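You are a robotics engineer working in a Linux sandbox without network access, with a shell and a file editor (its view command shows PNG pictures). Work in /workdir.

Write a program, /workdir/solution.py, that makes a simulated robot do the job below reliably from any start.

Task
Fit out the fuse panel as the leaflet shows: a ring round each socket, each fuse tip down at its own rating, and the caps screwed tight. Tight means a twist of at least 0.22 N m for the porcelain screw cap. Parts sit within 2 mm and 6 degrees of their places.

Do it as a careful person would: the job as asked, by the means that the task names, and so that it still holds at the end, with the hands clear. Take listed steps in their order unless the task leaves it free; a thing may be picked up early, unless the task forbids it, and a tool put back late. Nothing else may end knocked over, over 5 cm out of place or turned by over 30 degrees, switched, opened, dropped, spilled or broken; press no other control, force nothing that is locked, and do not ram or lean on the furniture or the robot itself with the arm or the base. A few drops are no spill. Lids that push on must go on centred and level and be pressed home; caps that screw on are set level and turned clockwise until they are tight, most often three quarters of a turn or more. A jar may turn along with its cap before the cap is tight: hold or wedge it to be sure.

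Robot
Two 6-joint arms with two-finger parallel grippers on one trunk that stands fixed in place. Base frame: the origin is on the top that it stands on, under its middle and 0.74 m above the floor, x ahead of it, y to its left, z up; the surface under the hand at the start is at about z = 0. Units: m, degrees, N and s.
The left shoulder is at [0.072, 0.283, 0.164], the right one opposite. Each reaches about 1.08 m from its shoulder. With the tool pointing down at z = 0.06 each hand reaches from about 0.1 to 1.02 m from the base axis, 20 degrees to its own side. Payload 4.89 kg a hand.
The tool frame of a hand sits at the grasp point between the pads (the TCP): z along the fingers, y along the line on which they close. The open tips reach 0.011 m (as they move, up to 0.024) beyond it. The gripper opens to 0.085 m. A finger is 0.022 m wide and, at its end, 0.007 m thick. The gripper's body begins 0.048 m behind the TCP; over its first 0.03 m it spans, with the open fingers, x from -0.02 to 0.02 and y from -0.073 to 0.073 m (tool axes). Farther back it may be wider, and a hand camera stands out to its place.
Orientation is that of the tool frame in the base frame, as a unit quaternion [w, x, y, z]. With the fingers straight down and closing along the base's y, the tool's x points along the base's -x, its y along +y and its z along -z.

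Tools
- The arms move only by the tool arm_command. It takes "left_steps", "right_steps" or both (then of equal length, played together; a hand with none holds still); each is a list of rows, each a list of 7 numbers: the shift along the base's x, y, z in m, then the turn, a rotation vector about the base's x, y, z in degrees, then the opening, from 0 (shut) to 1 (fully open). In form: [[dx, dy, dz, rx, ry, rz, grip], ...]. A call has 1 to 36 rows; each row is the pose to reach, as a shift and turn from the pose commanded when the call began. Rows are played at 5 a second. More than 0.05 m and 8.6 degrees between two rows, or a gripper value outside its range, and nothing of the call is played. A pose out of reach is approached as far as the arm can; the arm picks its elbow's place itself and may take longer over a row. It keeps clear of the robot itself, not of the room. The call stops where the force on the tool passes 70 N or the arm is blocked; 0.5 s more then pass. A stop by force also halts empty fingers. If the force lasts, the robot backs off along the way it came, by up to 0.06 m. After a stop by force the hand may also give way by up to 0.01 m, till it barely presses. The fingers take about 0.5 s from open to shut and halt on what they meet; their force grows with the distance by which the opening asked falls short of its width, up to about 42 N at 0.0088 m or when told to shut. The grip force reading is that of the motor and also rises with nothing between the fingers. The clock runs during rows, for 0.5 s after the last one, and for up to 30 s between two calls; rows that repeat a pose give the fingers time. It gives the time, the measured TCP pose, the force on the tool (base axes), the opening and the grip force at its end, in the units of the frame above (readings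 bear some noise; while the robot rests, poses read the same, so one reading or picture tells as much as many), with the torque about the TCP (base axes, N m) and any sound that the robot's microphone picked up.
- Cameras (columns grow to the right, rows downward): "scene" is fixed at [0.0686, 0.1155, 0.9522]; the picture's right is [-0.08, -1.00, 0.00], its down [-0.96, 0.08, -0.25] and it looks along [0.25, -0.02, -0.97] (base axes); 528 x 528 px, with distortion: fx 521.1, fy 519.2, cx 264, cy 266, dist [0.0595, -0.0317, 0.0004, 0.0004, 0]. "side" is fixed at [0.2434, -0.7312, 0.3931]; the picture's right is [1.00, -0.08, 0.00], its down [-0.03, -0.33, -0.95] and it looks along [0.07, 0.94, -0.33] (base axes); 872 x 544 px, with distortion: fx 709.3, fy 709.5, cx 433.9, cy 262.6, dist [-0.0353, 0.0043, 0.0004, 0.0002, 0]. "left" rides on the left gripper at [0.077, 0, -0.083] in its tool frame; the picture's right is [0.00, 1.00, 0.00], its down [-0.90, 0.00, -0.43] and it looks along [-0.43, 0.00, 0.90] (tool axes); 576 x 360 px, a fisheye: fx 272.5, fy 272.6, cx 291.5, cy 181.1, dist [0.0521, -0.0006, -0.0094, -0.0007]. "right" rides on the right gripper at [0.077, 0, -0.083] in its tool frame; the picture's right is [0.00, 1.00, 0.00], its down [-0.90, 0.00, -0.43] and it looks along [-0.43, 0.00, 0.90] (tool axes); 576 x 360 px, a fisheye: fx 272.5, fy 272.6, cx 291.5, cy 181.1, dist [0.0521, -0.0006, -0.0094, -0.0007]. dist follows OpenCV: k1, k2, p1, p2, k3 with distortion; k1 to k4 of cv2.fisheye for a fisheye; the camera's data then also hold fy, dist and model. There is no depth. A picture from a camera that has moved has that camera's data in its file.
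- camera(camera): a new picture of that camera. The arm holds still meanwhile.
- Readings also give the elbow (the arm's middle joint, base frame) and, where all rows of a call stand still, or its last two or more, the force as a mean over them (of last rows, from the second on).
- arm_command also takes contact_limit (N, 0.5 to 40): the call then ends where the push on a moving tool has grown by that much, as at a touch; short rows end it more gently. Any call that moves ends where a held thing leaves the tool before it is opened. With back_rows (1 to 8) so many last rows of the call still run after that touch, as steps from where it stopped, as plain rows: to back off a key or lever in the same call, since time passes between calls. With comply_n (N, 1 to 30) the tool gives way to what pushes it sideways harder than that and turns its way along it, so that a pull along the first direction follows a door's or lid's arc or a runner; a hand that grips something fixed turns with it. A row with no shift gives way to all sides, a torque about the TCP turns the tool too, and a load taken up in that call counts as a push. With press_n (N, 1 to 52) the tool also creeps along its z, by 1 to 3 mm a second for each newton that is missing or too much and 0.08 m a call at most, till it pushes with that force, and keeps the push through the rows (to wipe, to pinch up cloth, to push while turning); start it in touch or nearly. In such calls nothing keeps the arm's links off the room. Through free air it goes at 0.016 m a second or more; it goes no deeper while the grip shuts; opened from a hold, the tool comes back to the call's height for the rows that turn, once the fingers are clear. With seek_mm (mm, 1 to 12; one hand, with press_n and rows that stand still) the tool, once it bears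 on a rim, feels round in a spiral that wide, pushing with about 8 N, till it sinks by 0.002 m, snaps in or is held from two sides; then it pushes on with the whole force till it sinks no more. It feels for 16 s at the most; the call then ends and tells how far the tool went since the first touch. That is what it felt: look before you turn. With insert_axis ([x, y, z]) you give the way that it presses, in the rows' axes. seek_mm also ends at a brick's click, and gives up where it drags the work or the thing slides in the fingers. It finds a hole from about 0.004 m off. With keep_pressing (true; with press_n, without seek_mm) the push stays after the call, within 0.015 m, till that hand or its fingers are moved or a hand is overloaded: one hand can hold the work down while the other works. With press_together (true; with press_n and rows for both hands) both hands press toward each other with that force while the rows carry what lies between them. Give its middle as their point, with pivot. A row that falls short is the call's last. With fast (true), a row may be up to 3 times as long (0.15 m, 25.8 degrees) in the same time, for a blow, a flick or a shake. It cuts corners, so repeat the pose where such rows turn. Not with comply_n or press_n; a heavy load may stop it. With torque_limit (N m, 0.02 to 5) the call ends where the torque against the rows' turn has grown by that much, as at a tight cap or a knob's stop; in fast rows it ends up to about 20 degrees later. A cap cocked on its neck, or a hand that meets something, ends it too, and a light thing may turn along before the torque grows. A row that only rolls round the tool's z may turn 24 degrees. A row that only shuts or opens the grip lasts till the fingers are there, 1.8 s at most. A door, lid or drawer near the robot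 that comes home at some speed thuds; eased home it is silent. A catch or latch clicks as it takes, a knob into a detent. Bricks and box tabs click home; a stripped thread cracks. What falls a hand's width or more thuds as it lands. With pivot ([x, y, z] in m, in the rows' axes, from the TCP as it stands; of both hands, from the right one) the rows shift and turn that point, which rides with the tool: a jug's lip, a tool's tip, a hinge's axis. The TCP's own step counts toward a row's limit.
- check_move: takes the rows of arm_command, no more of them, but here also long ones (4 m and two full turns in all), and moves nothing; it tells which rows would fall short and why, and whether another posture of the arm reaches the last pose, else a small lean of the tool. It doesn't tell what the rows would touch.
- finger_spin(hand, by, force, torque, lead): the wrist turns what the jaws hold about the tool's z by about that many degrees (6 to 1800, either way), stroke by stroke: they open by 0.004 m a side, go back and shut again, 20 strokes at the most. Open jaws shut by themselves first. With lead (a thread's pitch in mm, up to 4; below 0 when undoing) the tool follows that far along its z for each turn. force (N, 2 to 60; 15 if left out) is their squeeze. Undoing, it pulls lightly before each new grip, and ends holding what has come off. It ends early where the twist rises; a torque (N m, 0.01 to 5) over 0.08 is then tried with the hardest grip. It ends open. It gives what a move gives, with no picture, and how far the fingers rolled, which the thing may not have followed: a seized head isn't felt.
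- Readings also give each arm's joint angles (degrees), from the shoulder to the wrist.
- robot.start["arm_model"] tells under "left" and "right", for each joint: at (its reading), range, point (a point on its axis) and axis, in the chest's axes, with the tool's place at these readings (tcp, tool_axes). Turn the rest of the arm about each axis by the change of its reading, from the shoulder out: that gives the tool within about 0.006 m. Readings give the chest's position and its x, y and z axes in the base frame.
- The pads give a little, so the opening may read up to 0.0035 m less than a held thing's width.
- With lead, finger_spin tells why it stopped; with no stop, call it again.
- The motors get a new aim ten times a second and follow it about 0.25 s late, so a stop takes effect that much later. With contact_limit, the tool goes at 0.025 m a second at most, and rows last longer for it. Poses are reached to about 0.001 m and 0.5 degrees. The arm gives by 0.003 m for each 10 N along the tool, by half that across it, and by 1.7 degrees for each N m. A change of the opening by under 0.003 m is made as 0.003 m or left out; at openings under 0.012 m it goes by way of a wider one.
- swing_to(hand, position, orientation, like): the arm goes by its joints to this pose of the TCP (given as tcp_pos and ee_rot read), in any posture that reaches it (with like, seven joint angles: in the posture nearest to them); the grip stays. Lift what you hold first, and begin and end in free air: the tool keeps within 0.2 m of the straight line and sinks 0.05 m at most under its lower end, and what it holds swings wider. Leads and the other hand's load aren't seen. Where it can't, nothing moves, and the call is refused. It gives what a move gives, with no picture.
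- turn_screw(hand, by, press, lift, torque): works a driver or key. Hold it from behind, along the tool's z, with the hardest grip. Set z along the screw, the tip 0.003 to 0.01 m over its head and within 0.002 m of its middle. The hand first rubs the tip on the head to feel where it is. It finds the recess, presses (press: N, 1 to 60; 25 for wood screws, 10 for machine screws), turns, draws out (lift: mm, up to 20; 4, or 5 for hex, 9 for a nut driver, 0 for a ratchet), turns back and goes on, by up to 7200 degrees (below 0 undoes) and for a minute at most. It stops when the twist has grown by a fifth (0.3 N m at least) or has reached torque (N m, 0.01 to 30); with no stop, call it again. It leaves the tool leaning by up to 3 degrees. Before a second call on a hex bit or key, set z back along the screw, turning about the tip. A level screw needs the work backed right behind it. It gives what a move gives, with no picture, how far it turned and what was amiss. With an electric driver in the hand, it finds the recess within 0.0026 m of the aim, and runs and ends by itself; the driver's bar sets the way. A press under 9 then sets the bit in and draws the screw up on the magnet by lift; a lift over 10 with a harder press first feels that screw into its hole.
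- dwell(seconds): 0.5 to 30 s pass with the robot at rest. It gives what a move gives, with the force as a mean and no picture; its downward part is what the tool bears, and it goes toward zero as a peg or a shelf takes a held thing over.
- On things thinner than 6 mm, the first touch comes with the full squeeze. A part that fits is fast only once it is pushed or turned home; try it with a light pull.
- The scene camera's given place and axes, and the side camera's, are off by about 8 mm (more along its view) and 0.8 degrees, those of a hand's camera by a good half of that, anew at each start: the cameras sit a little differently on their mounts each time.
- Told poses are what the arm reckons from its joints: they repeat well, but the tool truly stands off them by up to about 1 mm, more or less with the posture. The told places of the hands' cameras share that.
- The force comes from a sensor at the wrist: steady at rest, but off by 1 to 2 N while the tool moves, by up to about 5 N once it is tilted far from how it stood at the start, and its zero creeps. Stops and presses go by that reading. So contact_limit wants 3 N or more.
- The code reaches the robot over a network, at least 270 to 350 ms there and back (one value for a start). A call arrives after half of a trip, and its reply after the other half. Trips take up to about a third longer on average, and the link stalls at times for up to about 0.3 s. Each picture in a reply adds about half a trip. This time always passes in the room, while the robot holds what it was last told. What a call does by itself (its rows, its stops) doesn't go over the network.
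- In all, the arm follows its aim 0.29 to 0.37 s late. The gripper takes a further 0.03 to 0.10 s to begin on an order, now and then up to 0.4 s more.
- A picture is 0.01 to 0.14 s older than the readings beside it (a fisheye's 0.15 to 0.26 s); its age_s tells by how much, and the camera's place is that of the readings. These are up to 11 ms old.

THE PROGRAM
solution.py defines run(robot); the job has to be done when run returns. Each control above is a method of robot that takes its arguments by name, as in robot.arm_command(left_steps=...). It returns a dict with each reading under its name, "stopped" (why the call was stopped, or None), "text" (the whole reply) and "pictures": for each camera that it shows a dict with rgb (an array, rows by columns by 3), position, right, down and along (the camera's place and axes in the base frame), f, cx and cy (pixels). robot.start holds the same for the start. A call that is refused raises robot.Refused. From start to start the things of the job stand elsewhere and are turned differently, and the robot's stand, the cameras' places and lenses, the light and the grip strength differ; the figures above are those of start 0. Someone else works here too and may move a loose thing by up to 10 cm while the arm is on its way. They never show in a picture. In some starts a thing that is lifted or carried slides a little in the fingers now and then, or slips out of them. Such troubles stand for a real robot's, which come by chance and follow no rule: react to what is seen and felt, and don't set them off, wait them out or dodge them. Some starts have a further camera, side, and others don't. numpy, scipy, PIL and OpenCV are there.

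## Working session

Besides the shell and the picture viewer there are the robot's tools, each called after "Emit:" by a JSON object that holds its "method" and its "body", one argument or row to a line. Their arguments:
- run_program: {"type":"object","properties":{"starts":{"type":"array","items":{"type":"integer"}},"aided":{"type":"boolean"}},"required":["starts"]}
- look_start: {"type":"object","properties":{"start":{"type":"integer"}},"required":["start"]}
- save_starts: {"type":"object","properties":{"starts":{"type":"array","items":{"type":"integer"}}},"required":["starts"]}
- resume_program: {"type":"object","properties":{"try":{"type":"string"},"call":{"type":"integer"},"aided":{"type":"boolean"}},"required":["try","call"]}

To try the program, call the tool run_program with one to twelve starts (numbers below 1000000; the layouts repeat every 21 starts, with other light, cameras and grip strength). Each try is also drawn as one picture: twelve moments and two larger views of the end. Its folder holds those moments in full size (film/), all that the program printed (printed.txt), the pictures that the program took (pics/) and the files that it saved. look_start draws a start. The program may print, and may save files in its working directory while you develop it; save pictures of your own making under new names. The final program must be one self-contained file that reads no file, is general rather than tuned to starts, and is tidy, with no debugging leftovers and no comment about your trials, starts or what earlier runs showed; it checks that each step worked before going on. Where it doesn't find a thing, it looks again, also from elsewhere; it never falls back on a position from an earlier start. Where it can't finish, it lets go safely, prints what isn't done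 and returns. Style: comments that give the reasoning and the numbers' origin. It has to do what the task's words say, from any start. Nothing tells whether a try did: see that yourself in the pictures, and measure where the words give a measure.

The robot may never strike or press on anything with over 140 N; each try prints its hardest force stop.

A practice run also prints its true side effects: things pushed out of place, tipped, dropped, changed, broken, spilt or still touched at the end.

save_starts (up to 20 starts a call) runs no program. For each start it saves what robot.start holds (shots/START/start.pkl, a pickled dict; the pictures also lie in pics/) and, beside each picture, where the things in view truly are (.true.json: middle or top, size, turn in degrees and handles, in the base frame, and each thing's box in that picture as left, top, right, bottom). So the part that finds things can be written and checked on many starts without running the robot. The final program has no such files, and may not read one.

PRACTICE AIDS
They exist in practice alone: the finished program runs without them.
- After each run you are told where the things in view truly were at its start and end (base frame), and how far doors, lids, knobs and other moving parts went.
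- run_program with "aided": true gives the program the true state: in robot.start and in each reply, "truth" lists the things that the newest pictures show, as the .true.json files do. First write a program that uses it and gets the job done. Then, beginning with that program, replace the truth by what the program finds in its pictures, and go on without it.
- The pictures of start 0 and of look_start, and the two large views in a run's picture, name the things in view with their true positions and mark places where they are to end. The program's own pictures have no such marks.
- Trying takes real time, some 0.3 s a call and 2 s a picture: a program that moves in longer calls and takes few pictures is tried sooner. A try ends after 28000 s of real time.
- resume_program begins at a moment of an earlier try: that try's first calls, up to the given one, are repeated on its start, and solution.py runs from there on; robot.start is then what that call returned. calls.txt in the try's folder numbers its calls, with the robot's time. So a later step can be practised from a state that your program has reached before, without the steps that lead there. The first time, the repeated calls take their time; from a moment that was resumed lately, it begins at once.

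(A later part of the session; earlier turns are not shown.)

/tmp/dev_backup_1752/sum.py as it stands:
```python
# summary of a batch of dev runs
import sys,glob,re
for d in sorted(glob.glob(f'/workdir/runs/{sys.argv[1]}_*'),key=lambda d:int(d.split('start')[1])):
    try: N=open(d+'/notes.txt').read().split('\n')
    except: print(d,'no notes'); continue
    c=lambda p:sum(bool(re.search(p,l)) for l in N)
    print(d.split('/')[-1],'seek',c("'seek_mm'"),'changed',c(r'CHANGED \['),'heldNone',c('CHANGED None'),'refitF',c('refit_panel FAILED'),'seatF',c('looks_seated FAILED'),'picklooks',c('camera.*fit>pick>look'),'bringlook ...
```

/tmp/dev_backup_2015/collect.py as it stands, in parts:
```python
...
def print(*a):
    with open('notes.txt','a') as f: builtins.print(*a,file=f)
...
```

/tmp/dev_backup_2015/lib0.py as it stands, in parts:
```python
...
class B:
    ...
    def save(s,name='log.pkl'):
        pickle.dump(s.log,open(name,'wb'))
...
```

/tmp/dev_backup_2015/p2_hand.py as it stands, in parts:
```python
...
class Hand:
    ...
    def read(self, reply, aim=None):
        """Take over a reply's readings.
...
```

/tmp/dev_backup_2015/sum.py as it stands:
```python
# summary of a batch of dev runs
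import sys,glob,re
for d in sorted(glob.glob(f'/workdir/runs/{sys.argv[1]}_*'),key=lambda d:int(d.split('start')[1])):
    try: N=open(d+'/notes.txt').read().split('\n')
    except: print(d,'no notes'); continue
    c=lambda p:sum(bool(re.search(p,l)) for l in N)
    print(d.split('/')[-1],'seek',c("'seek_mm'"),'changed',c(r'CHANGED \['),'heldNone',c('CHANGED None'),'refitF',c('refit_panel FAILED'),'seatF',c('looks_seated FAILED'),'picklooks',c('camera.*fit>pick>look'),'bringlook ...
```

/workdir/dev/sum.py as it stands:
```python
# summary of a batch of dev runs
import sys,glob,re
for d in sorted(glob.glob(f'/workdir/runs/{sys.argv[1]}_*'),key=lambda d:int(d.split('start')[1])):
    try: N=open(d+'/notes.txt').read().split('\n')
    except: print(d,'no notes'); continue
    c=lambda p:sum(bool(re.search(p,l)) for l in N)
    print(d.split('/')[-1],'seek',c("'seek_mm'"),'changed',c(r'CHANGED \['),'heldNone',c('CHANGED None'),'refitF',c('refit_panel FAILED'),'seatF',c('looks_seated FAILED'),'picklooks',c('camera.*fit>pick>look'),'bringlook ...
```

Emit:
{"method": "run_program", "body": {
  "starts": [210,211,212,213,214,215,216,217,218,219,220,221]
}}

```text
start 210: the program ran to its end; ended at 577 s after 209 calls; force stops 0; side effects: none; picture: runs/026_start210/film.png
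truly, at the start (base frame, m): fuse panel middle [0.285, -0.012, 0.027], turned 132.0 degrees; porcelain ring middle [0.145, 0.229, 0.01], turned 35.0 degrees; ten amp fuse middle [0.311, 0.194, 0.029], turned -90.0 degrees; porcelain ring middle [0.311, 0.266, 0.014], turned -90.0 degrees; twenty amp fuse middle [0.381, 0.194, 0.029], turned -90.0 degrees; porcelain ring middle [0.381, 0.266, 0.014], turned -90.0 degrees; twenty-five amp fuse middle [0.241, 0.194, 0.029], turned -90.0 degrees; porcelain screw cap middle [0.236, -0.218, 0.025], turned 85.0 degrees; porcelain screw cap middle [0.306, -0.223, 0.025], turned 85.0 degrees; porcelain screw cap middle [0.376, -0.229, 0.025], turned 85.0 degrees; box of terminals middle [0.748, -0.169, 0.215], turned -90.0 degrees; fuse panel leaflet middle [0.557, -0.009, 0.133], turned -92.0 degrees; box of terminals middle [0.748, -0.167, 0.165], turned -91.0 degrees; box of crimp lugs middle [0.738, -0.015, 0.2], turned -91.0 degrees; box of crimp lugs middle [0.738, -0.016, 0.16], turned -90.0 degrees; box of crimp lugs middle [0.738, 0.417, 0.16], turned -91.0 degrees
truly, at the end (base frame, m): fuse panel middle [0.284, -0.011, 0.027], turned 132.0 degrees; porcelain ring middle [0.336, -0.069, 0.042], turned -33.0 degrees; ten amp fuse middle [0.336, -0.069, 0.041], turned -123.0 degrees; porcelain ring middle [0.284, -0.012, 0.042], turned -108.0 degrees; twenty amp fuse middle [0.284, -0.011, 0.041], turned -124.0 degrees; porcelain ring middle [0.232, 0.046, 0.042], turned -108.0 degrees; twenty-five amp fuse middle [0.232, 0.046, 0.041], turned -125.0 degrees; porcelain screw cap middle [0.336, -0.069, 0.063], turned 45.0 degrees; porcelain screw cap middle [0.284, -0.011, 0.063], turned 25.0 degrees; porcelain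 screw cap middle [0.231, 0.046, 0.063], turned -128.0 degrees; fuse tray middle [0.311, 0.23, 0.014], turned -90.0 degrees; fuse panel leaflet middle [0.557, -0.009, 0.133], turned -92.0 degrees; fuse cap tray middle [0.306, -0.223, 0.006], turned -95.0 degrees
All three sockets have their ring, their fuse and a tight cap.

start 211: the program ran to its end; ended at 565 s after 209 calls; force stops 0; side effects: none; picture: runs/026_start211/film.png
truly, at the start (base frame, m): fuse panel middle [0.267, 0.0, 0.027], turned 32.0 degrees; porcelain ring middle [0.145, 0.273, 0.01], turned 24.0 degrees; ten amp fuse middle [0.311, 0.194, 0.029], turned -90.0 degrees; porcelain ring middle [0.311, 0.266, 0.014], turned -90.0 degrees; twenty amp fuse middle [0.381, 0.194, 0.029], turned -90.0 degrees; porcelain ring middle [0.381, 0.266, 0.014], turned -90.0 degrees; twenty-five amp fuse middle [0.241, 0.194, 0.029], turned -90.0 degrees; porcelain screw cap middle [0.237, -0.215, 0.025], turned 88.0 degrees; porcelain screw cap middle [0.307, -0.218, 0.025], turned 88.0 degrees; porcelain screw cap middle [0.377, -0.221, 0.025], turned 88.0 degrees; box of terminals middle [0.748, -0.169, 0.215], turned -90.0 degrees; box of terminals middle [0.748, -0.167, 0.165], turned -91.0 degrees; box of crimp lugs middle [0.738, -0.015, 0.2], turned -91.0 degrees; box of crimp lugs middle [0.738, 0.417, 0.16], turned -91.0 degrees; box of crimp lugs middle [0.738, -0.016, 0.16], turned -90.0 degrees; box of wood screws middle [0.733, 0.544, 0.23], turned -91.0 degrees
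truly, at the end (base frame, m): fuse panel middle [0.266, 0.002, 0.027], turned 32.0 degrees; porcelain ring middle [0.2, -0.039, 0.042], turned -65.0 degrees; ten amp fuse middle [0.2, -0.039, 0.041], turned -72.0 degrees; porcelain ring middle [0.266, 0.002, 0.042], turned -92.0 degrees; twenty amp fuse middle [0.265, 0.002, 0.041], turned -73.0 degrees; porcelain ring middle [0.332, 0.044, 0.042], turned -80.0 degrees; twenty-five amp fuse middle [0.332, 0.044, 0.041], turned -73.0 degrees; porcelain screw cap middle [0.199, -0.039, 0.063], turned 125.0 degrees; porcelain screw cap middle [0.266, 0.002, 0.063], turned -89.0 degrees; porcelain screw cap middle [0.332, 0.043, 0.063], turned 127.0 degrees; fuse panel leaflet middle [0.558, 0.003, 0.133], turned -88.0 degrees; fuse tray middle [0.311, 0.23, 0.014], turned -90.0 degrees; fuse cap tray middle [0.307, -0.218, 0.006], turned -92.0 degrees; box of crimp lugs middle [0.738, -0.015, 0.2], turned -91.0 degrees; box of wood screws middle [0.733, 0.126, 0.17], turned -91.0 degrees; box of crimp lugs middle [0.738, -0.016, 0.16], turned -90.0 degrees
All three sockets have their ring, their fuse and a tight cap.

start 212: the program ran to its end; ended at 619 s after 208 calls; force stops 0; side effects: none; picture: runs/026_start212/film.png
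truly, at the start (base frame, m): fuse panel middle [0.293, -0.026, 0.027], turned -108.0 degrees; porcelain ring middle [0.148, 0.255, 0.01], turned -37.0 degrees; ten amp fuse middle [0.311, 0.194, 0.029], turned -90.0 degrees; porcelain ring middle [0.311, 0.266, 0.014], turned -90.0 degrees; twenty amp fuse middle [0.381, 0.194, 0.029], turned -90.0 degrees; porcelain ring middle [0.381, 0.266, 0.014], turned -90.0 degrees; twenty-five amp fuse middle [0.241, 0.194, 0.029], turned -90.0 degrees; porcelain screw cap middle [0.241, -0.23, 0.025], turned 90.0 degrees; porcelain screw cap middle [0.311, -0.23, 0.025], turned 90.0 degrees; porcelain screw cap middle [0.381, -0.23, 0.025], turned 90.0 degrees; box of terminals middle [0.748, -0.169, 0.215], turned -90.0 degrees; box of crimp lugs middle [0.738, -0.015, 0.2], turned -91.0 degrees; box of terminals middle [0.748, -0.167, 0.165], turned -91.0 degrees; fuse panel leaflet middle [0.553, -0.036, 0.133], turned -88.0 degrees; box of crimp lugs middle [0.738, -0.016, 0.16], turned -90.0 degrees; box of crimp lugs middle [0.738, 0.417, 0.16], turned -91.0 degrees
truly, at the end (base frame, m): fuse panel middle [0.291, -0.024, 0.027], turned -108.0 degrees; porcelain ring middle [0.314, 0.05, 0.042], turned -85.0 degrees; ten amp fuse middle [0.315, 0.05, 0.041], turned -33.0 degrees; porcelain ring middle [0.291, -0.024, 0.042], turned -48.0 degrees; twenty amp fuse middle [0.29, -0.025, 0.041], turned -33.0 degrees; porcelain ring middle [0.267, -0.098, 0.042], turned -48.0 degrees; twenty-five amp fuse middle [0.267, -0.099, 0.041], turned -33.0 degrees; porcelain screw cap middle [0.314, 0.05, 0.063], turned -71.0 degrees; porcelain screw cap middle [0.291, -0.024, 0.063], turned -9.0 degrees; porcelain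 screw cap middle [0.267, -0.099, 0.063], turned -111.0 degrees; fuse cap tray middle [0.311, -0.23, 0.006], turned -90.0 degrees; fuse panel leaflet middle [0.553, -0.036, 0.133], turned -88.0 degrees; fuse tray middle [0.311, 0.23, 0.014], turned -90.0 degrees
All three sockets have their ring, their fuse and a tight cap.

start 213: the program ran to its end; ended at 583 s after 210 calls; force stops 0; side effects: none; picture: runs/026_start213/film.png
truly, at the start (base frame, m): fuse panel middle [0.284, 0.045, 0.027], turned 176.0 degrees; porcelain ring middle [0.185, 0.329, 0.01], turned 17.0 degrees; ten amp fuse middle [0.311, 0.194, 0.029], turned -90.0 degrees; porcelain ring middle [0.311, 0.266, 0.014], turned -90.0 degrees; twenty amp fuse middle [0.381, 0.194, 0.029], turned -90.0 degrees; porcelain ring middle [0.381, 0.266, 0.014], turned -90.0 degrees; twenty-five amp fuse middle [0.241, 0.194, 0.029], turned -90.0 degrees; porcelain screw cap middle [0.245, -0.181, 0.025], turned 83.0 degrees; porcelain screw cap middle [0.315, -0.189, 0.025], turned 83.0 degrees; porcelain screw cap middle [0.384, -0.197, 0.025], turned 83.0 degrees; box of crimp lugs middle [0.738, -0.015, 0.2], turned -91.0 degrees; fuse panel leaflet middle [0.552, 0.008, 0.133], turned -93.0 degrees; box of terminals middle [0.748, -0.169, 0.215], turned -90.0 degrees; box of crimp lugs middle [0.738, -0.016, 0.16], turned -90.0 degrees; box of wood screws middle [0.733, 0.544, 0.23], turned -91.0 degrees; box of terminals middle [0.748, -0.167, 0.165], turned -91.0 degrees
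truly, at the end (base frame, m): fuse panel middle [0.282, 0.047, 0.027], turned 176.0 degrees; porcelain ring middle [0.361, 0.041, 0.042], turned -138.0 degrees; ten amp fuse middle [0.36, 0.041, 0.041], turned -94.0 degrees; porcelain ring middle [0.283, 0.047, 0.042], turned -64.0 degrees; twenty amp fuse middle [0.282, 0.047, 0.041], turned -94.0 degrees; porcelain ring middle [0.205, 0.052, 0.042], turned -64.0 degrees; twenty-five amp fuse middle [0.204, 0.053, 0.041], turned -92.0 degrees; porcelain screw cap middle [0.36, 0.041, 0.063], turned 87.0 degrees; porcelain screw cap middle [0.282, 0.047, 0.063], turned 17.0 degrees; porcelain screw cap middle [0.205, 0.053, 0.063], turned 69.0 degrees; fuse tray middle [0.311, 0.23, 0.014], turned -90.0 degrees; fuse cap tray middle [0.315, -0.189, 0.006], turned -97.0 degrees; fuse panel leaflet middle [0.552, 0.008, 0.133], turned -93.0 degrees
All three sockets have their ring, their fuse and a tight cap.

start 214: the program ran to its end; ended at 538 s after 206 calls; force stops 0; side effects: none; picture: runs/026_start214/film.png
truly, at the start (base frame, m): fuse panel middle [0.283, 0.025, 0.027], turned -161.0 degrees; porcelain ring middle [0.241, 0.266, 0.014], turned -90.0 degrees; ten amp fuse middle [0.311, 0.194, 0.029], turned -90.0 degrees; porcelain ring middle [0.311, 0.266, 0.014], turned -90.0 degrees; twenty amp fuse middle [0.381, 0.194, 0.029], turned -90.0 degrees; porcelain ring middle [0.381, 0.266, 0.014], turned -90.0 degrees; twenty-five amp fuse middle [0.241, 0.194, 0.029], turned -90.0 degrees; porcelain screw cap middle [0.24, -0.241, 0.025], turned 101.0 degrees; porcelain screw cap middle [0.308, -0.227, 0.025], turned 101.0 degrees; porcelain screw cap middle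 [0.377, -0.214, 0.025], turned 101.0 degrees; box of terminals middle [0.748, -0.169, 0.215], turned -90.0 degrees; box of crimp lugs middle [0.738, -0.015, 0.2], turned -91.0 degrees; box of terminals middle [0.748, -0.167, 0.165], turned -91.0 degrees; box of crimp lugs middle [0.738, -0.016, 0.16], turned -90.0 degrees; fuse panel leaflet middle [0.562, 0.008, 0.133], turned -92.0 degrees; box of crimp lugs middle [0.738, 0.417, 0.16], turned -91.0 degrees
truly, at the end (base frame, m): fuse panel middle [0.282, 0.026, 0.027], turned -161.0 degrees; porcelain ring middle [0.357, 0.051, 0.042], turned -101.0 degrees; ten amp fuse middle [0.357, 0.052, 0.041], turned -85.0 degrees; porcelain ring middle [0.283, 0.027, 0.042], turned -102.0 degrees; twenty amp fuse middle [0.282, 0.026, 0.041], turned -85.0 degrees; porcelain ring middle [0.209, 0.001, 0.042], turned -101.0 degrees; twenty-five amp fuse middle [0.209, 0.001, 0.041], turned -87.0 degrees; porcelain screw cap middle [0.356, 0.052, 0.063], turned 128.0 degrees; porcelain screw cap middle [0.282, 0.026, 0.063], turned 127.0 degrees; porcelain screw cap middle [0.209, 0.0, 0.063], turned 127.0 degrees; fuse tray middle [0.311, 0.23, 0.014], turned -90.0 degrees; fuse cap tray middle [0.309, -0.227, 0.006], turned -79.0 degrees; fuse panel leaflet middle [0.562, 0.008, 0.133], turned -92.0 degrees
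All three sockets have their ring, their fuse and a tight cap.

start 215: the program ran to its end; ended at 533 s after 205 calls; force stops 0; side effects: none; picture: runs/026_start215/film.png
truly, at the start (base frame, m): fuse panel middle [0.272, -0.028, 0.027], turned -149.0 degrees; porcelain ring middle [0.172, 0.264, 0.01], turned 15.0 degrees; ten amp fuse middle [0.311, 0.194, 0.029], turned -90.0 degrees; porcelain ring middle [0.311, 0.266, 0.014], turned -90.0 degrees; twenty amp fuse middle [0.381, 0.194, 0.029], turned -90.0 degrees; porcelain ring middle [0.381, 0.266, 0.014], turned -90.0 degrees; twenty-five amp fuse middle [0.241, 0.194, 0.029], turned -90.0 degrees; porcelain screw cap middle [0.229, -0.24, 0.025], turned 94.0 degrees; porcelain screw cap middle [0.299, -0.235, 0.025], turned 94.0 degrees; porcelain screw cap middle [0.369, -0.23, 0.025], turned 94.0 degrees; box of wood screws middle [0.733, 0.544, 0.23], turned -91.0 degrees; box of crimp lugs middle [0.738, 0.417, 0.16], turned -91.0 degrees; box of terminals middle [0.748, -0.169, 0.215], turned -90.0 degrees; box of wood screws middle [0.733, 0.545, 0.17], turned -90.0 degrees; box of crimp lugs middle [0.738, -0.015, 0.2], turned -91.0 degrees; box of terminals middle [0.748, -0.167, 0.165], turned -91.0 degrees
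truly, at the end (base frame, m): fuse panel middle [0.271, -0.027, 0.027], turned -150.0 degrees; porcelain ring middle [0.338, 0.012, 0.042], turned -85.0 degrees; ten amp fuse middle [0.338, 0.013, 0.041], turned -74.0 degrees; porcelain ring middle [0.271, -0.027, 0.042], turned -89.0 degrees; twenty amp fuse middle [0.271, -0.027, 0.041], turned -74.0 degrees; porcelain ring middle [0.204, -0.067, 0.042], turned -94.0 degrees; twenty-five amp fuse middle [0.204, -0.066, 0.041], turned -74.0 degrees; porcelain screw cap middle [0.338, 0.013, 0.063], turned 131.0 degrees; porcelain screw cap middle [0.271, -0.027, 0.063], turned 131.0 degrees; porcelain screw cap middle [0.204, -0.066, 0.063], turned 130.0 degrees; fuse cap tray middle [0.299, -0.235, 0.006], turned -86.0 degrees; fuse panel leaflet middle [0.563, -0.033, 0.133], turned -90.0 degrees; fuse tray middle [0.311, 0.23, 0.014], turned -90.0 degrees
All three sockets have their ring, their fuse and a tight cap.

start 216: the program ran to its end; ended at 562 s after 206 calls; force stops 0; side effects: none; picture: runs/026_start216/film.png
truly, at the start (base frame, m): fuse panel middle [0.28, -0.02, 0.027], turned 35.0 degrees; porcelain ring middle [0.152, 0.24, 0.01], turned -82.0 degrees; ten amp fuse middle [0.311, 0.194, 0.029], turned -90.0 degrees; porcelain ring middle [0.311, 0.266, 0.014], turned -90.0 degrees; twenty amp fuse middle [0.381, 0.194, 0.029], turned -90.0 degrees; porcelain ring middle [0.381, 0.266, 0.014], turned -90.0 degrees; twenty-five amp fuse middle [0.241, 0.194, 0.029], turned -90.0 degrees; porcelain screw cap middle [0.228, -0.246, 0.025], turned 98.0 degrees; porcelain screw cap middle [0.297, -0.236, 0.025], turned 98.0 degrees; porcelain screw cap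 middle [0.366, -0.227, 0.025], turned 98.0 degrees; box of terminals middle [0.748, -0.169, 0.215], turned -90.0 degrees; box of crimp lugs middle [0.738, -0.015, 0.2], turned -91.0 degrees; box of terminals middle [0.748, -0.167, 0.165], turned -91.0 degrees; fuse panel leaflet middle [0.557, -0.014, 0.133], turned -92.0 degrees; box of crimp lugs middle [0.738, -0.016, 0.16], turned -90.0 degrees; box of terminals middle [0.748, 0.265, 0.165], turned -89.0 degrees
truly, at the end (base frame, m): fuse panel middle [0.278, -0.018, 0.027], turned 35.0 degrees; porcelain ring middle [0.214, -0.063, 0.042], turned -67.0 degrees; ten amp fuse middle [0.214, -0.063, 0.041], turned -68.0 degrees; porcelain ring middle [0.279, -0.018, 0.042], turned -84.0 degrees; twenty amp fuse middle [0.278, -0.018, 0.041], turned -69.0 degrees; porcelain ring middle [0.341, 0.027, 0.042], turned -84.0 degrees; twenty-five amp fuse middle [0.341, 0.028, 0.041], turned -70.0 degrees; porcelain screw cap middle [0.214, -0.063, 0.063], turned 141.0 degrees; porcelain screw cap middle [0.278, -0.018, 0.063], turned 141.0 degrees; porcelain screw cap middle [0.341, 0.028, 0.063], turned 141.0 degrees; fuse panel leaflet middle [0.557, -0.014, 0.133], turned -92.0 degrees; fuse tray middle [0.311, 0.23, 0.014], turned -90.0 degrees; fuse cap tray middle [0.297, -0.236, 0.006], turned -82.0 degrees; box of crimp lugs middle [0.738, -0.015, 0.2], turned -91.0 degrees; box of crimp lugs middle [0.738, -0.016, 0.16], turned -90.0 degrees; box of wood screws middle [0.733, 0.126, 0.17], turned -91.0 degrees
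All three sockets have their ring, their fuse and a tight cap.

start 217: the program ran to its end; ended at 573 s after 212 calls; force stops 0; side effects: none; picture: runs/026_start217/film.png
truly, at the start (base frame, m): fuse panel middle [0.292, 0.041, 0.027], turned -14.0 degrees; porcelain ring middle [0.145, 0.259, 0.01], turned 93.0 degrees; ten amp fuse middle [0.311, 0.194, 0.029], turned -90.0 degrees; porcelain ring middle [0.311, 0.266, 0.014], turned -90.0 degrees; twenty amp fuse middle [0.381, 0.194, 0.029], turned -90.0 degrees; porcelain ring middle [0.381, 0.266, 0.014], turned -90.0 degrees; twenty-five amp fuse middle [0.241, 0.194, 0.029], turned -90.0 degrees; porcelain screw cap middle [0.228, -0.206, 0.025], turned 98.0 degrees; porcelain screw cap middle [0.297, -0.197, 0.025], turned 98.0 degrees; porcelain screw cap middle [0.366, -0.188, 0.025], turned 98.0 degrees; box of terminals middle [0.748, -0.169, 0.215], turned -90.0 degrees; box of terminals middle [0.748, -0.167, 0.165], turned -91.0 degrees; box of crimp lugs middle [0.738, -0.015, 0.2], turned -91.0 degrees; box of wood screws middle [0.733, 0.544, 0.23], turned -91.0 degrees; box of crimp lugs middle [0.738, -0.016, 0.16], turned -90.0 degrees; box of wood screws middle [0.733, 0.545, 0.17], turned -90.0 degrees
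truly, at the end (base frame, m): fuse panel middle [0.291, 0.043, 0.027], turned -14.0 degrees; porcelain ring middle [0.215, 0.062, 0.042], turned 139.0 degrees; ten amp fuse middle [0.216, 0.062, 0.041], turned -90.0 degrees; porcelain ring middle [0.292, 0.043, 0.042], turned -134.0 degrees; twenty amp fuse middle [0.291, 0.043, 0.041], turned -89.0 degrees; porcelain ring middle [0.367, 0.024, 0.042], turned -74.0 degrees; twenty-five amp fuse middle [0.366, 0.024, 0.041], turned -89.0 degrees; porcelain screw cap middle [0.215, 0.063, 0.063], turned 90.0 degrees; porcelain screw cap middle [0.291, 0.043, 0.063], turned 92.0 degrees; porcelain screw cap middle [0.367, 0.024, 0.063], turned 91.0 degrees; fuse panel leaflet middle [0.548, 0.041, 0.133], turned -88.0 degrees; fuse tray middle [0.311, 0.23, 0.014], turned -90.0 degrees; fuse cap tray middle [0.297, -0.197, 0.006], turned -82.0 degrees; box of crimp lugs middle [0.738, -0.015, 0.2], turned -91.0 degrees; box of crimp lugs middle [0.738, -0.016, 0.16], turned -90.0 degrees; box of wood screws middle [0.733, 0.126, 0.17], turned -91.0 degrees
All three sockets have their ring, their fuse and a tight cap.

start 218: the program ran to its end; ended at 662 s after 299 calls; force stops 0; side effects: none; picture: runs/026_start218/film.png
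truly, at the start (base frame, m): fuse panel middle [0.209, -0.006, 0.027], turned 23.0 degrees; porcelain ring middle [0.253, 0.345, 0.01], turned -179.0 degrees; ten amp fuse middle [0.311, 0.194, 0.029], turned -90.0 degrees; porcelain ring middle [0.311, 0.266, 0.014], turned -90.0 degrees; twenty amp fuse middle [0.381, 0.194, 0.029], turned -90.0 degrees; porcelain ring middle [0.381, 0.266, 0.014], turned -90.0 degrees; twenty-five amp fuse middle [0.241, 0.194, 0.029], turned -90.0 degrees; porcelain screw cap middle [0.236, -0.208, 0.025], turned 87.0 degrees; porcelain screw cap middle [0.306, -0.212, 0.025], turned 87.0 degrees; porcelain screw cap middle [0.376, -0.216, 0.025], turned 87.0 degrees; fuse panel leaflet middle [0.554, -0.108, 0.133], turned -88.0 degrees; box of terminals middle [0.748, -0.169, 0.215], turned -90.0 degrees; box of terminals middle [0.748, -0.167, 0.165], turned -91.0 degrees; box of crimp lugs middle [0.738, 0.417, 0.16], turned -91.0 degrees; box of crimp lugs middle [0.738, -0.015, 0.2], turned -91.0 degrees; box of wood screws middle [0.733, 0.544, 0.23], turned -91.0 degrees
truly, at the end (base frame, m): 
Socket 1: the right arm was stopped: stopped in row 11 (right hand): the held thing left the tool; the commanded pose is now the measured one.
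The ring is not home in socket 1.
The ring has fallen over and is stood up again.
All three sockets have their ring, their fuse and a tight cap.

start 219: the program ran to its end; ended at 566 s after 217 calls; force stops 0; side effects: none; picture: runs/026_start219/film.png
truly, at the start (base frame, m): fuse panel middle [0.267, -0.06, 0.027], turned 13.0 degrees; porcelain ring middle [0.257, 0.343, 0.01], turned -108.0 degrees; ten amp fuse middle [0.311, 0.194, 0.029], turned -90.0 degrees; porcelain ring middle [0.311, 0.266, 0.014], turned -90.0 degrees; twenty amp fuse middle [0.381, 0.194, 0.029], turned -90.0 degrees; porcelain ring middle [0.381, 0.266, 0.014], turned -90.0 degrees; twenty-five amp fuse middle [0.241, 0.194, 0.029], turned -90.0 degrees; porcelain screw cap middle [0.235, -0.245, 0.025], turned 93.0 degrees; porcelain screw cap middle [0.305, -0.241, 0.025], turned 93.0 degrees; porcelain screw cap middle [0.375, -0.238, 0.025], turned 93.0 degrees; box of terminals middle [0.748, -0.169, 0.215], turned -90.0 degrees; box of terminals middle [0.748, 0.265, 0.165], turned -89.0 degrees; box of wood screws middle [0.733, 0.126, 0.17], turned -91.0 degrees; box of terminals middle [0.748, -0.167, 0.165], turned -91.0 degrees; fuse panel leaflet middle [0.548, 0.005, 0.133], turned -94.0 degrees; box of crimp lugs middle [0.738, -0.015, 0.2], turned -91.0 degrees
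truly, at the end (base frame, m): fuse panel middle [0.267, -0.058, 0.027], turned 13.0 degrees; porcelain ring middle [0.191, -0.076, 0.042], turned -115.0 degrees; ten amp fuse middle [0.191, -0.076, 0.041], turned -94.0 degrees; porcelain ring middle [0.267, -0.058, 0.042], turned -107.0 degrees; twenty amp fuse middle [0.267, -0.058, 0.041], turned -95.0 degrees; porcelain ring middle [0.343, -0.041, 0.042], turned -106.0 degrees; twenty-five amp fuse middle [0.343, -0.041, 0.041], turned -93.0 degrees; porcelain screw cap middle [0.191, -0.075, 0.063], turned 113.0 degrees; porcelain screw cap middle [0.267, -0.058, 0.063], turned 111.0 degrees; porcelain screw cap middle [0.343, -0.04, 0.063], turned 113.0 degrees; fuse panel leaflet middle [0.548, 0.005, 0.133], turned -94.0 degrees; fuse cap tray middle [0.305, -0.241, 0.006], turned -87.0 degrees; fuse tray middle [0.311, 0.23, 0.014], turned -90.0 degrees; box of crimp lugs middle [0.738, -0.015, 0.2], turned -91.0 degrees; box of crimp lugs middle [0.738, -0.016, 0.16], turned -90.0 degrees; box of terminals middle [0.748, -0.169, 0.215], turned -90.0 degrees
All three sockets have their ring, their fuse and a tight cap.

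start 220: the program ran to its end; ended at 600 s after 216 calls; force stops 0; side effects: none; picture: runs/026_start220/film.png
truly, at the start (base frame, m): fuse panel middle [0.294, -0.026, 0.027], turned 142.0 degrees; porcelain ring middle [0.153, 0.325, 0.01], turned -73.0 degrees; ten amp fuse middle [0.311, 0.194, 0.029], turned -90.0 degrees; porcelain ring middle [0.311, 0.266, 0.014], turned -90.0 degrees; twenty amp fuse middle [0.381, 0.194, 0.029], turned -90.0 degrees; porcelain ring middle [0.381, 0.266, 0.014], turned -90.0 degrees; twenty-five amp fuse middle [0.241, 0.194, 0.029], turned -90.0 degrees; porcelain screw cap middle [0.233, -0.232, 0.025], turned 95.0 degrees; porcelain screw cap middle [0.303, -0.226, 0.025], turned 95.0 degrees; porcelain screw cap middle [0.373, -0.22, 0.025], turned 95.0 degrees; fuse panel leaflet middle [0.555, -0.02, 0.133], turned -91.0 degrees; box of terminals middle [0.748, -0.169, 0.215], turned -90.0 degrees; box of terminals middle [0.748, -0.167, 0.165], turned -91.0 degrees; box of crimp lugs middle [0.738, -0.015, 0.2], turned -91.0 degrees; box of crimp lugs middle [0.738, -0.016, 0.16], turned -90.0 degrees; box of crimp lugs middle [0.832, -0.014, 0.2], turned -91.0 degrees
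truly, at the end (base frame, m): fuse panel middle [0.293, -0.024, 0.027], turned 142.0 degrees; porcelain ring middle [0.354, -0.073, 0.042], turned 74.0 degrees; ten amp fuse middle [0.355, -0.072, 0.041], turned -113.0 degrees; porcelain ring middle [0.294, -0.025, 0.042], turned -98.0 degrees; twenty amp fuse middle [0.292, -0.025, 0.041], turned -113.0 degrees; porcelain ring middle [0.232, 0.023, 0.042], turned -97.0 degrees; twenty-five amp fuse middle [0.232, 0.023, 0.041], turned -113.0 degrees; porcelain screw cap middle [0.355, -0.072, 0.063], turned 63.0 degrees; porcelain screw cap middle [0.293, -0.024, 0.063], turned 35.0 degrees; porcelain screw cap middle [0.231, 0.023, 0.063], turned -116.0 degrees; fuse tray middle [0.311, 0.23, 0.014], turned -90.0 degrees; fuse cap tray middle [0.303, -0.226, 0.006], turned -85.0 degrees; fuse panel leaflet middle [0.555, -0.02, 0.133], turned -91.0 degrees
All three sockets have their ring, their fuse and a tight cap.

start 221: the program ran to its end; ended at 557 s after 209 calls; force stops 0; side effects: none; picture: runs/026_start221/film.png
truly, at the start (base frame, m): fuse panel middle [0.273, -0.028, 0.027], turned 30.0 degrees; porcelain ring middle [0.153, 0.224, 0.01], turned -3.0 degrees; ten amp fuse middle [0.311, 0.194, 0.029], turned -90.0 degrees; porcelain ring middle [0.311, 0.266, 0.014], turned -90.0 degrees; twenty amp fuse middle [0.381, 0.194, 0.029], turned -90.0 degrees; porcelain ring middle [0.381, 0.266, 0.014], turned -90.0 degrees; twenty-five amp fuse middle [0.241, 0.194, 0.029], turned -90.0 degrees; porcelain screw cap middle [0.241, -0.22, 0.025], turned 89.0 degrees; porcelain screw cap middle [0.311, -0.222, 0.025], turned 89.0 degrees; porcelain screw cap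 middle [0.381, -0.223, 0.025], turned 89.0 degrees; fuse panel leaflet middle [0.547, -0.087, 0.133], turned -87.0 degrees; box of terminals middle [0.748, -0.169, 0.215], turned -90.0 degrees; box of crimp lugs middle [0.738, 0.417, 0.16], turned -91.0 degrees; box of terminals middle [0.748, 0.265, 0.165], turned -89.0 degrees; box of crimp lugs middle [0.738, -0.015, 0.2], turned -91.0 degrees; box of terminals middle [0.748, -0.167, 0.165], turned -91.0 degrees
truly, at the end (base frame, m): fuse panel middle [0.272, -0.026, 0.027], turned 31.0 degrees; porcelain ring middle [0.205, -0.066, 0.042], turned 8.0 degrees; ten amp fuse middle [0.205, -0.065, 0.041], turned -73.0 degrees; porcelain ring middle [0.273, -0.026, 0.042], turned -89.0 degrees; twenty amp fuse middle [0.273, -0.026, 0.041], turned -75.0 degrees; porcelain ring middle [0.34, 0.014, 0.042], turned -96.0 degrees; twenty-five amp fuse middle [0.339, 0.014, 0.041], turned -74.0 degrees; porcelain screw cap middle [0.205, -0.066, 0.063], turned 128.0 degrees; porcelain screw cap middle [0.272, -0.026, 0.063], turned 107.0 degrees; porcelain screw cap middle [0.339, 0.014, 0.063], turned 102.0 degrees; fuse panel leaflet middle [0.547, -0.087, 0.133], turned -87.0 degrees; fuse tray middle [0.311, 0.23, 0.014], turned -90.0 degrees; fuse cap tray middle [0.311, -0.222, 0.006], turned -91.0 degrees; box of crimp lugs middle [0.738, -0.015, 0.2], turned -91.0 degrees; box of crimp lugs middle [0.738, -0.016, 0.16], turned -90.0 degrees; box of wood screws middle [0.733, 0.126, 0.17], turned -91.0 degrees
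All three sockets have their ring, their fuse and a tight cap.
```

```bash
cd /workdir && python dev/sum.py 026 | cut -c1-220; ls runs/026_start218 runs/026_start218/film
```

```text
026_start210 seek 1 changed 0 heldNone 0 refitF 0 seatF 0 picklooks 9 bringlooks 9 seatlooks 9 cal 2 tw ['0.45', '0.35', '0.49'] REF 0 | OK 
026_start211 seek 2 changed 1 heldNone 0 refitF 0 seatF 0 picklooks 9 bringlooks 9 seatlooks 9 cal 2 tw ['0.36', '0.35', '0.40'] REF 0 | OK 
026_start212 seek 0 changed 0 heldNone 0 refitF 0 seatF 0 picklooks 9 bringlooks 9 seatlooks 9 cal 2 tw ['0.40', '0.40', '0.40'] REF 0 | OK 
026_start213 seek 2 changed 1 heldNone 0 refitF 0 seatF 0 picklooks 9 bringlooks 9 seatlooks 9 cal 2 tw ['0.40', '0.54', '0.36'] REF 0 | OK 
026_start214 seek 0 changed 0 heldNone 0 refitF 0 seatF 0 picklooks 9 bringlooks 9 seatlooks 9 cal 2 tw ['0.38', '0.49', '0.46'] REF 0 | OK 
026_start215 seek 0 changed 0 heldNone 0 refitF 0 seatF 0 picklooks 9 bringlooks 9 seatlooks 9 cal 2 tw ['0.47', '0.52', '0.42'] REF 0 | OK 
026_start216 seek 1 changed 0 heldNone 0 refitF 0 seatF 0 picklooks 9 bringlooks 9 seatlooks 9 cal 2 tw ['0.42', '0.34', '0.35'] REF 0 | OK 
026_start217 seek 0 changed 0 heldNone 0 refitF 0 seatF 0 picklooks 9 bringlooks 9 seatlooks 9 cal 2 tw ['0.35', '0.40', '0.38'] REF 0 | OK 
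026_start218 seek 0 changed 1 heldNone 0 refitF 0 seatF 1 picklooks 13 bringlooks 9 seatlooks 11 cal 2 tw ['0.62', '0.69', '0.65'] REF 0 | Socket 1: the right arm was stopped: stopped in row 11 (right hand): the held thi
026_start219 seek 0 changed 0 heldNone 0 refitF 0 seatF 0 picklooks 9 bringlooks 9 seatlooks 9 cal 2 tw ['0.35', '0.41', '0.34'] REF 0 | OK 
026_start220 seek 1 changed 0 heldNone 0 refitF 0 seatF 0 picklooks 9 bringlooks 9 seatlooks 9 cal 2 tw ['0.38', '0.34', '0.55'] REF 0 | OK 
026_start221 seek 2 changed 1 heldNone 0 refitF 0 seatF 0 picklooks 9 bringlooks 9 seatlooks 9 cal 2 tw ['0.39', '0.54', '0.47'] REF 0 | OK 
runs/026_start218:
calls.txt
film
film.png
log.pkl
notes.txt
pics
printed.txt
solution.py

runs/026_start218/film:
00_0s.png
01_24s.png
02_50s.png
03_74s.png
04_98s.png
05_126s.png
06_161s.png
07_201s.png
08_255s.png
09_321s.png
10_470s.png
11_662s.png
```

View /workdir/runs/026_start218/film.png

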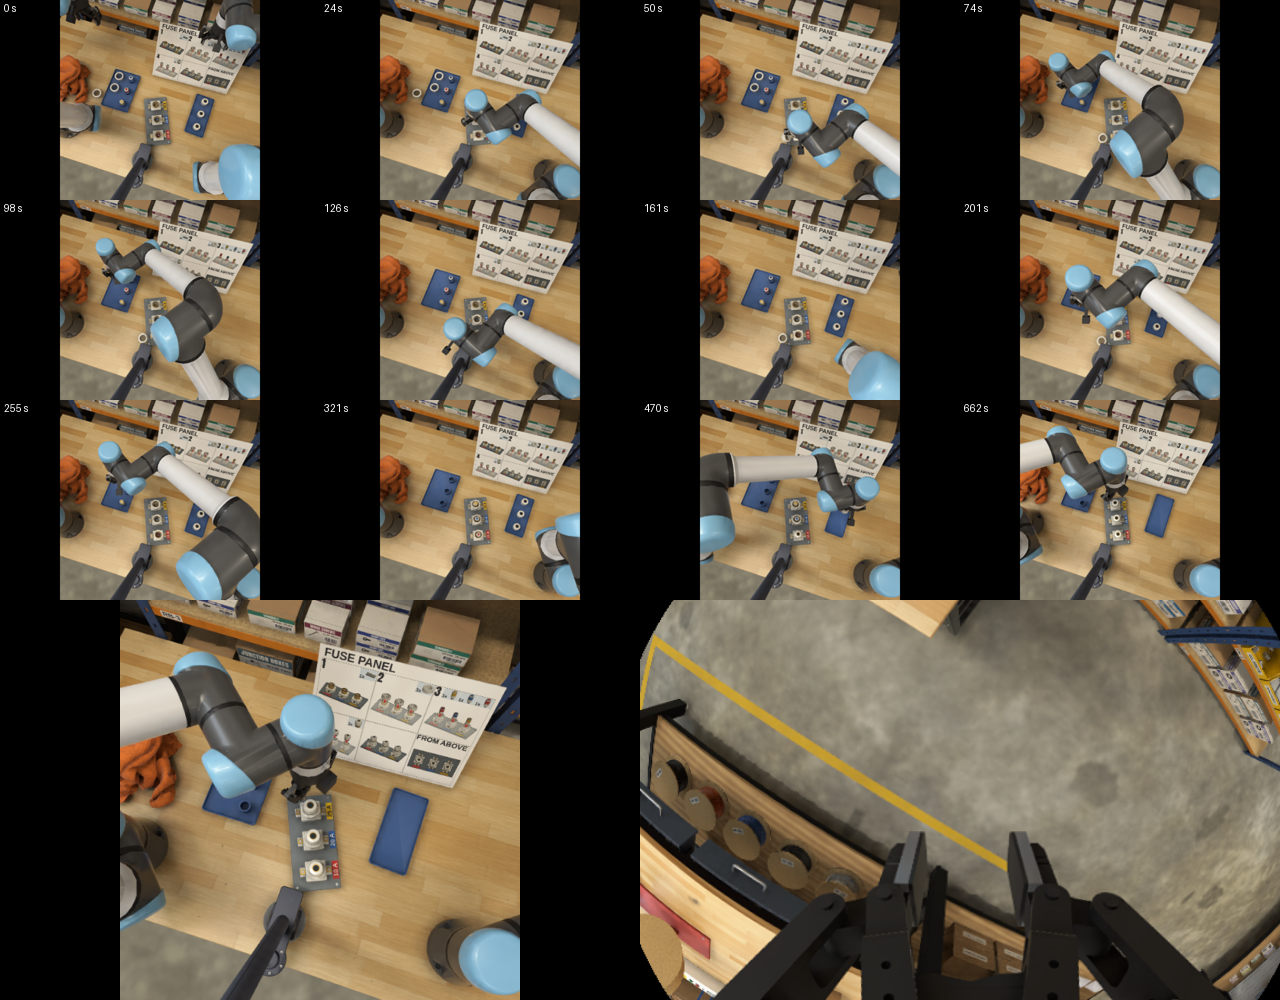

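```bash
cd /workdir && grep -E "#|stopped|look_round|check" runs/026_start218/notes.txt | grep -vE "find_held|stands_at ok|refit_panel [^F]|camera" | cut -c1-170 | sed -n 1,60p; ls runs/026_start218/pics | tail -4
```

```text
   # note ring[310.3 265.7  24. ] ring[380.  265.5  24. ] ring[252.4 343.9  20. ] yellow[240.6 194.3  54. ] red[310.7 194.1  54. ] blue[381.  193.8  54. ] cap[ 375.8 -216
   # note ring[310.5 265.7  24. ] ring[252.5 344.   20. ] yellow[240.9 193.7  54. ]
29 t50 r insert>bring>go [136.8 -37.2 144.3] yaw 23 gap 0.0 F [0.1, -0.4, 0.3] Mz 0.01  stopped in row 11 (right hand): the held thing left the tool  
   # looks_seated FAILED
   # feel_top None
   # note ring[310.5 265.6  24. ] yellow[240.8 193.6  54. ] red[311.  193.5  54. ] blue[381.2 193.8  54. ]
50 t86 r fit>insert>feel [137.2 -36.6  62.3] yaw 23 gap 48.0 F [0.3, 0.5, 1.1] Mz 0.02 {'contact_limit': 4} stopped in row 8 (right hand): the force on the tool changed  
   # looks_seated ok
   # note ring[380.5 266.   24. ] red[310.9 193.9  54. ] blue[381.  193.9  54. ]
67 t111 r fit>insert>feel [208.4  -6.9  62.9] yaw 23 gap 48.0 F [-0.2, 0.3, 0.4] Mz 0.01 {'contact_limit': 4} stopped in row 8 (right hand): the force on the tool changed
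   # looks_seated ok
   # note yellow[240.4 193.8  54. ] red[310.4 193.6  54. ] blue[380.2 193.6  54. ] cap[ 375.6 -217.2   46. ] cap[ 305.8 -213.    46. ] cap[ 235.8 -208.9   46. ]
   # note ring[98.8 36.  20. ] red[310.  193.4  54. ] yellow[240.1 193.5  54. ] cap[ 375.3 -217.    46. ] cap[ 305.4 -213.    46. ] cap[ 235.5 -209.    46. ]
   # note 
   # note ring[100.4  31.6  20. ] yellow[240.9 193.6  54. ] red[310.7 193.5  54. ] blue[380.3 193.3  54. ] cap[ 235.8 -208.8   46. ]
   # note 
   # note ring[100.4  31.8  20. ] yellow[240.9 194.1  54. ] red[310.7 193.9  54. ] blue[380.2 194.   54. ] cap[ 306.1 -212.5   46. ] cap[ 236.3 -208.5   46. ]
90 t144 r stand_up>look_round>go [100.5  31.5 125.8] yaw 60 gap 84.6 F [0.3, -0.3, -0.2] Mz 0.01    
   # note 
93 t149 r stand_up>look_round>go [100.5  32.3 124.8] yaw 0 gap 84.6 F [0.1, 0.0, 0.0] Mz 0.01    
   # note 
96 t153 r stand_up>look_round>go [100.5  32.4 125.5] yaw -60 gap 84.6 F [0.1, 0.1, 0.3] Mz 0.01    
   # note ring[100.5  32.5  20. ]
   # find_fallen [100.6  30.8  16.8] axis [-0.01  0.3   0.95]
   # find_clearing [ 0.51 -0.51  0.  ]
102 check pick>stand_up>reaches right hand would fall short: row 6 (row 6: the arm would meet the robot's body; short by 0.021 m and 0.0 degrees; no clear posture reaches
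103 check pick>stand_up>reaches right hand would fall short: row 6 (row 6: the arm would meet the robot's body; short by 0.013 m and 0.0 degrees; no clear posture reaches
104 check pick>stand_up>reaches right hand would fall short: row 6 (row 6: the arm would meet the robot's body; short by 0.024 m and 0.0 degrees; no clear posture reaches
105 check pick>stand_up>reaches right hand would fall short: row 6 (row 6: the arm would meet the robot's body; short by 0.024 m and 0.0 degrees; no clear posture reaches
   # take_fallen None
113 t179 r stand_up>look_round>go [101.   30.7 124.8] yaw 60 gap 85.0 F [0.2, 0.2, 0.2] Mz 0.02    
   # note 
116 t184 r stand_up>look_round>go [101.1  30.7 124.6] yaw 0 gap 85.0 F [0.2, 0.6, 0.2] Mz 0.02    
   # note ring[85.  34.3 20. ]
119 t188 r stand_up>look_round>go [100.5  30.5 125.2] yaw -60 gap 85.0 F [-0.1, -0.3, 0.0] Mz 0.01    
   # note ring[85.3 35.1 20. ]
   # find_fallen [85.3 34.7 12.5] axis [-0.04  0.1   0.99]
121 check pick>grasp_pose>reaches right hand would fall short: row 3 (row 3: the arm would meet the robot's body; short by 0.037 m and 0.0 degrees; no clear posture reach
122 check pick>grasp_pose>reaches right hand would fall short: row 3 (row 3: the arm would meet the robot's body; short by 0.037 m and 0.0 degrees; no clear posture reach
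123 check pick>grasp_pose>reaches right hand would fall short: row 3 (row 3: the arm would meet the robot's body; short by 0.037 m and 0.0 degrees; no clear posture reach
124 check pick>grasp_pose>reaches right hand would fall short: row 5 (row 5: the arm would meet the robot's body; short by 0.028 m and 0.0 degrees; no clear posture reach
   # note 
   # note ring[85.6 34.4 20. ] yellow[ 338.2 -173.1   50. ] yellow[241.2 193.9  54. ] red[310.9 193.7  54. ] blue[380.3 193.7  54. ] cap[ 306.2 -212.8   46. ] cap[ 236.2 
132 t206 r stand_up>look_round>go [ 85.   34.6 125.3] yaw 60 gap 85.0 F [0.2, 0.0, -0.4] Mz 0.02    
   # note 
135 t210 r stand_up>look_round>go [ 85.2  34.6 125.1] yaw 0 gap 85.0 F [0.3, 0.4, -0.3] Mz 0.01    
   # note ring[84.7 34.5 20. ]
138 t214 r stand_up>look_round>go [ 85.3  34.6 124.8] yaw -60 gap 85.0 F [0.7, 0.0, 0.1] Mz 0.01    
   # note ring[85.  35.1 20. ]
   # find_fallen [82.4 34.3 22.9] axis [-0.11  0.62  0.77]
140 check pick>grasp_pose>reaches right hand would fall short: row 3 (row 3: the arm would meet the robot's body; short by 0.037 m and 0.0 degrees; no clear posture reach
141 check pick>grasp_pose>reaches right hand would fall short: row 3 (row 3: the arm would meet the robot's body; short by 0.037 m and 0.0 degrees; no clear posture reach
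142 check pick>grasp_pose>reaches right hand would fall short: row 3 (row 3: the arm would meet the robot's body; short by 0.032 m and 0.0 degrees; no clear posture reach
143 check pick>grasp_pose>reaches right hand would fall short: row 3 (row 3: the arm would meet the robot's body; short by 0.037 m and 0.0 degrees; no clear posture reach
144 check pick>grasp_pose>reaches right hand would fall short: row 5 (row 5: the arm would meet the robot's body; short by 0.037 m and 0.0 degrees; no clear posture reach
145 check pick>grasp_pose>reaches right hand would fall short: row 6 (row 6: the arm would meet the robot's body; short by 0.037 m and 0.0 degrees; no clear posture reach
146 check pick>grasp_pose>reaches right hand would fall short: row 3 (row 3: the arm would meet the robot's body; short by 0.028 m and 0.0 degrees; no clear posture reach
   # note ring[85.  34.8 20. ]
160 t239 r fit>insert>feel [280.7  23.5  66.7] yaw 23 gap 47.2 F [0.3, 0.4, 0.3] Mz 0.02 {'contact_limit': 4} stopped in row 8 (right hand): the force on the tool changed
   # looks_seated ok
329_left.json
329_left.png
340_left.json
340_left.png
```

```bash
cd /workdir && python - <<'E'
from PIL import Image
import glob,re
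N=open('runs/026_start218/notes.txt').read()
P=sorted(glob.glob('runs/026_start218/pics/*.png'))
r=[p for p in P if 'right' in p][-1]; l=P[-1]
im=Image.new('RGB',(1152,360)); im.paste(Image.open(r),(0,0)); im.paste(Image.open(l),(576,0)); im.save('view/e218.png'); print(r,l)
E
```

```text
runs/026_start218/pics/249_right.png runs/026_start218/pics/340_left.png
```

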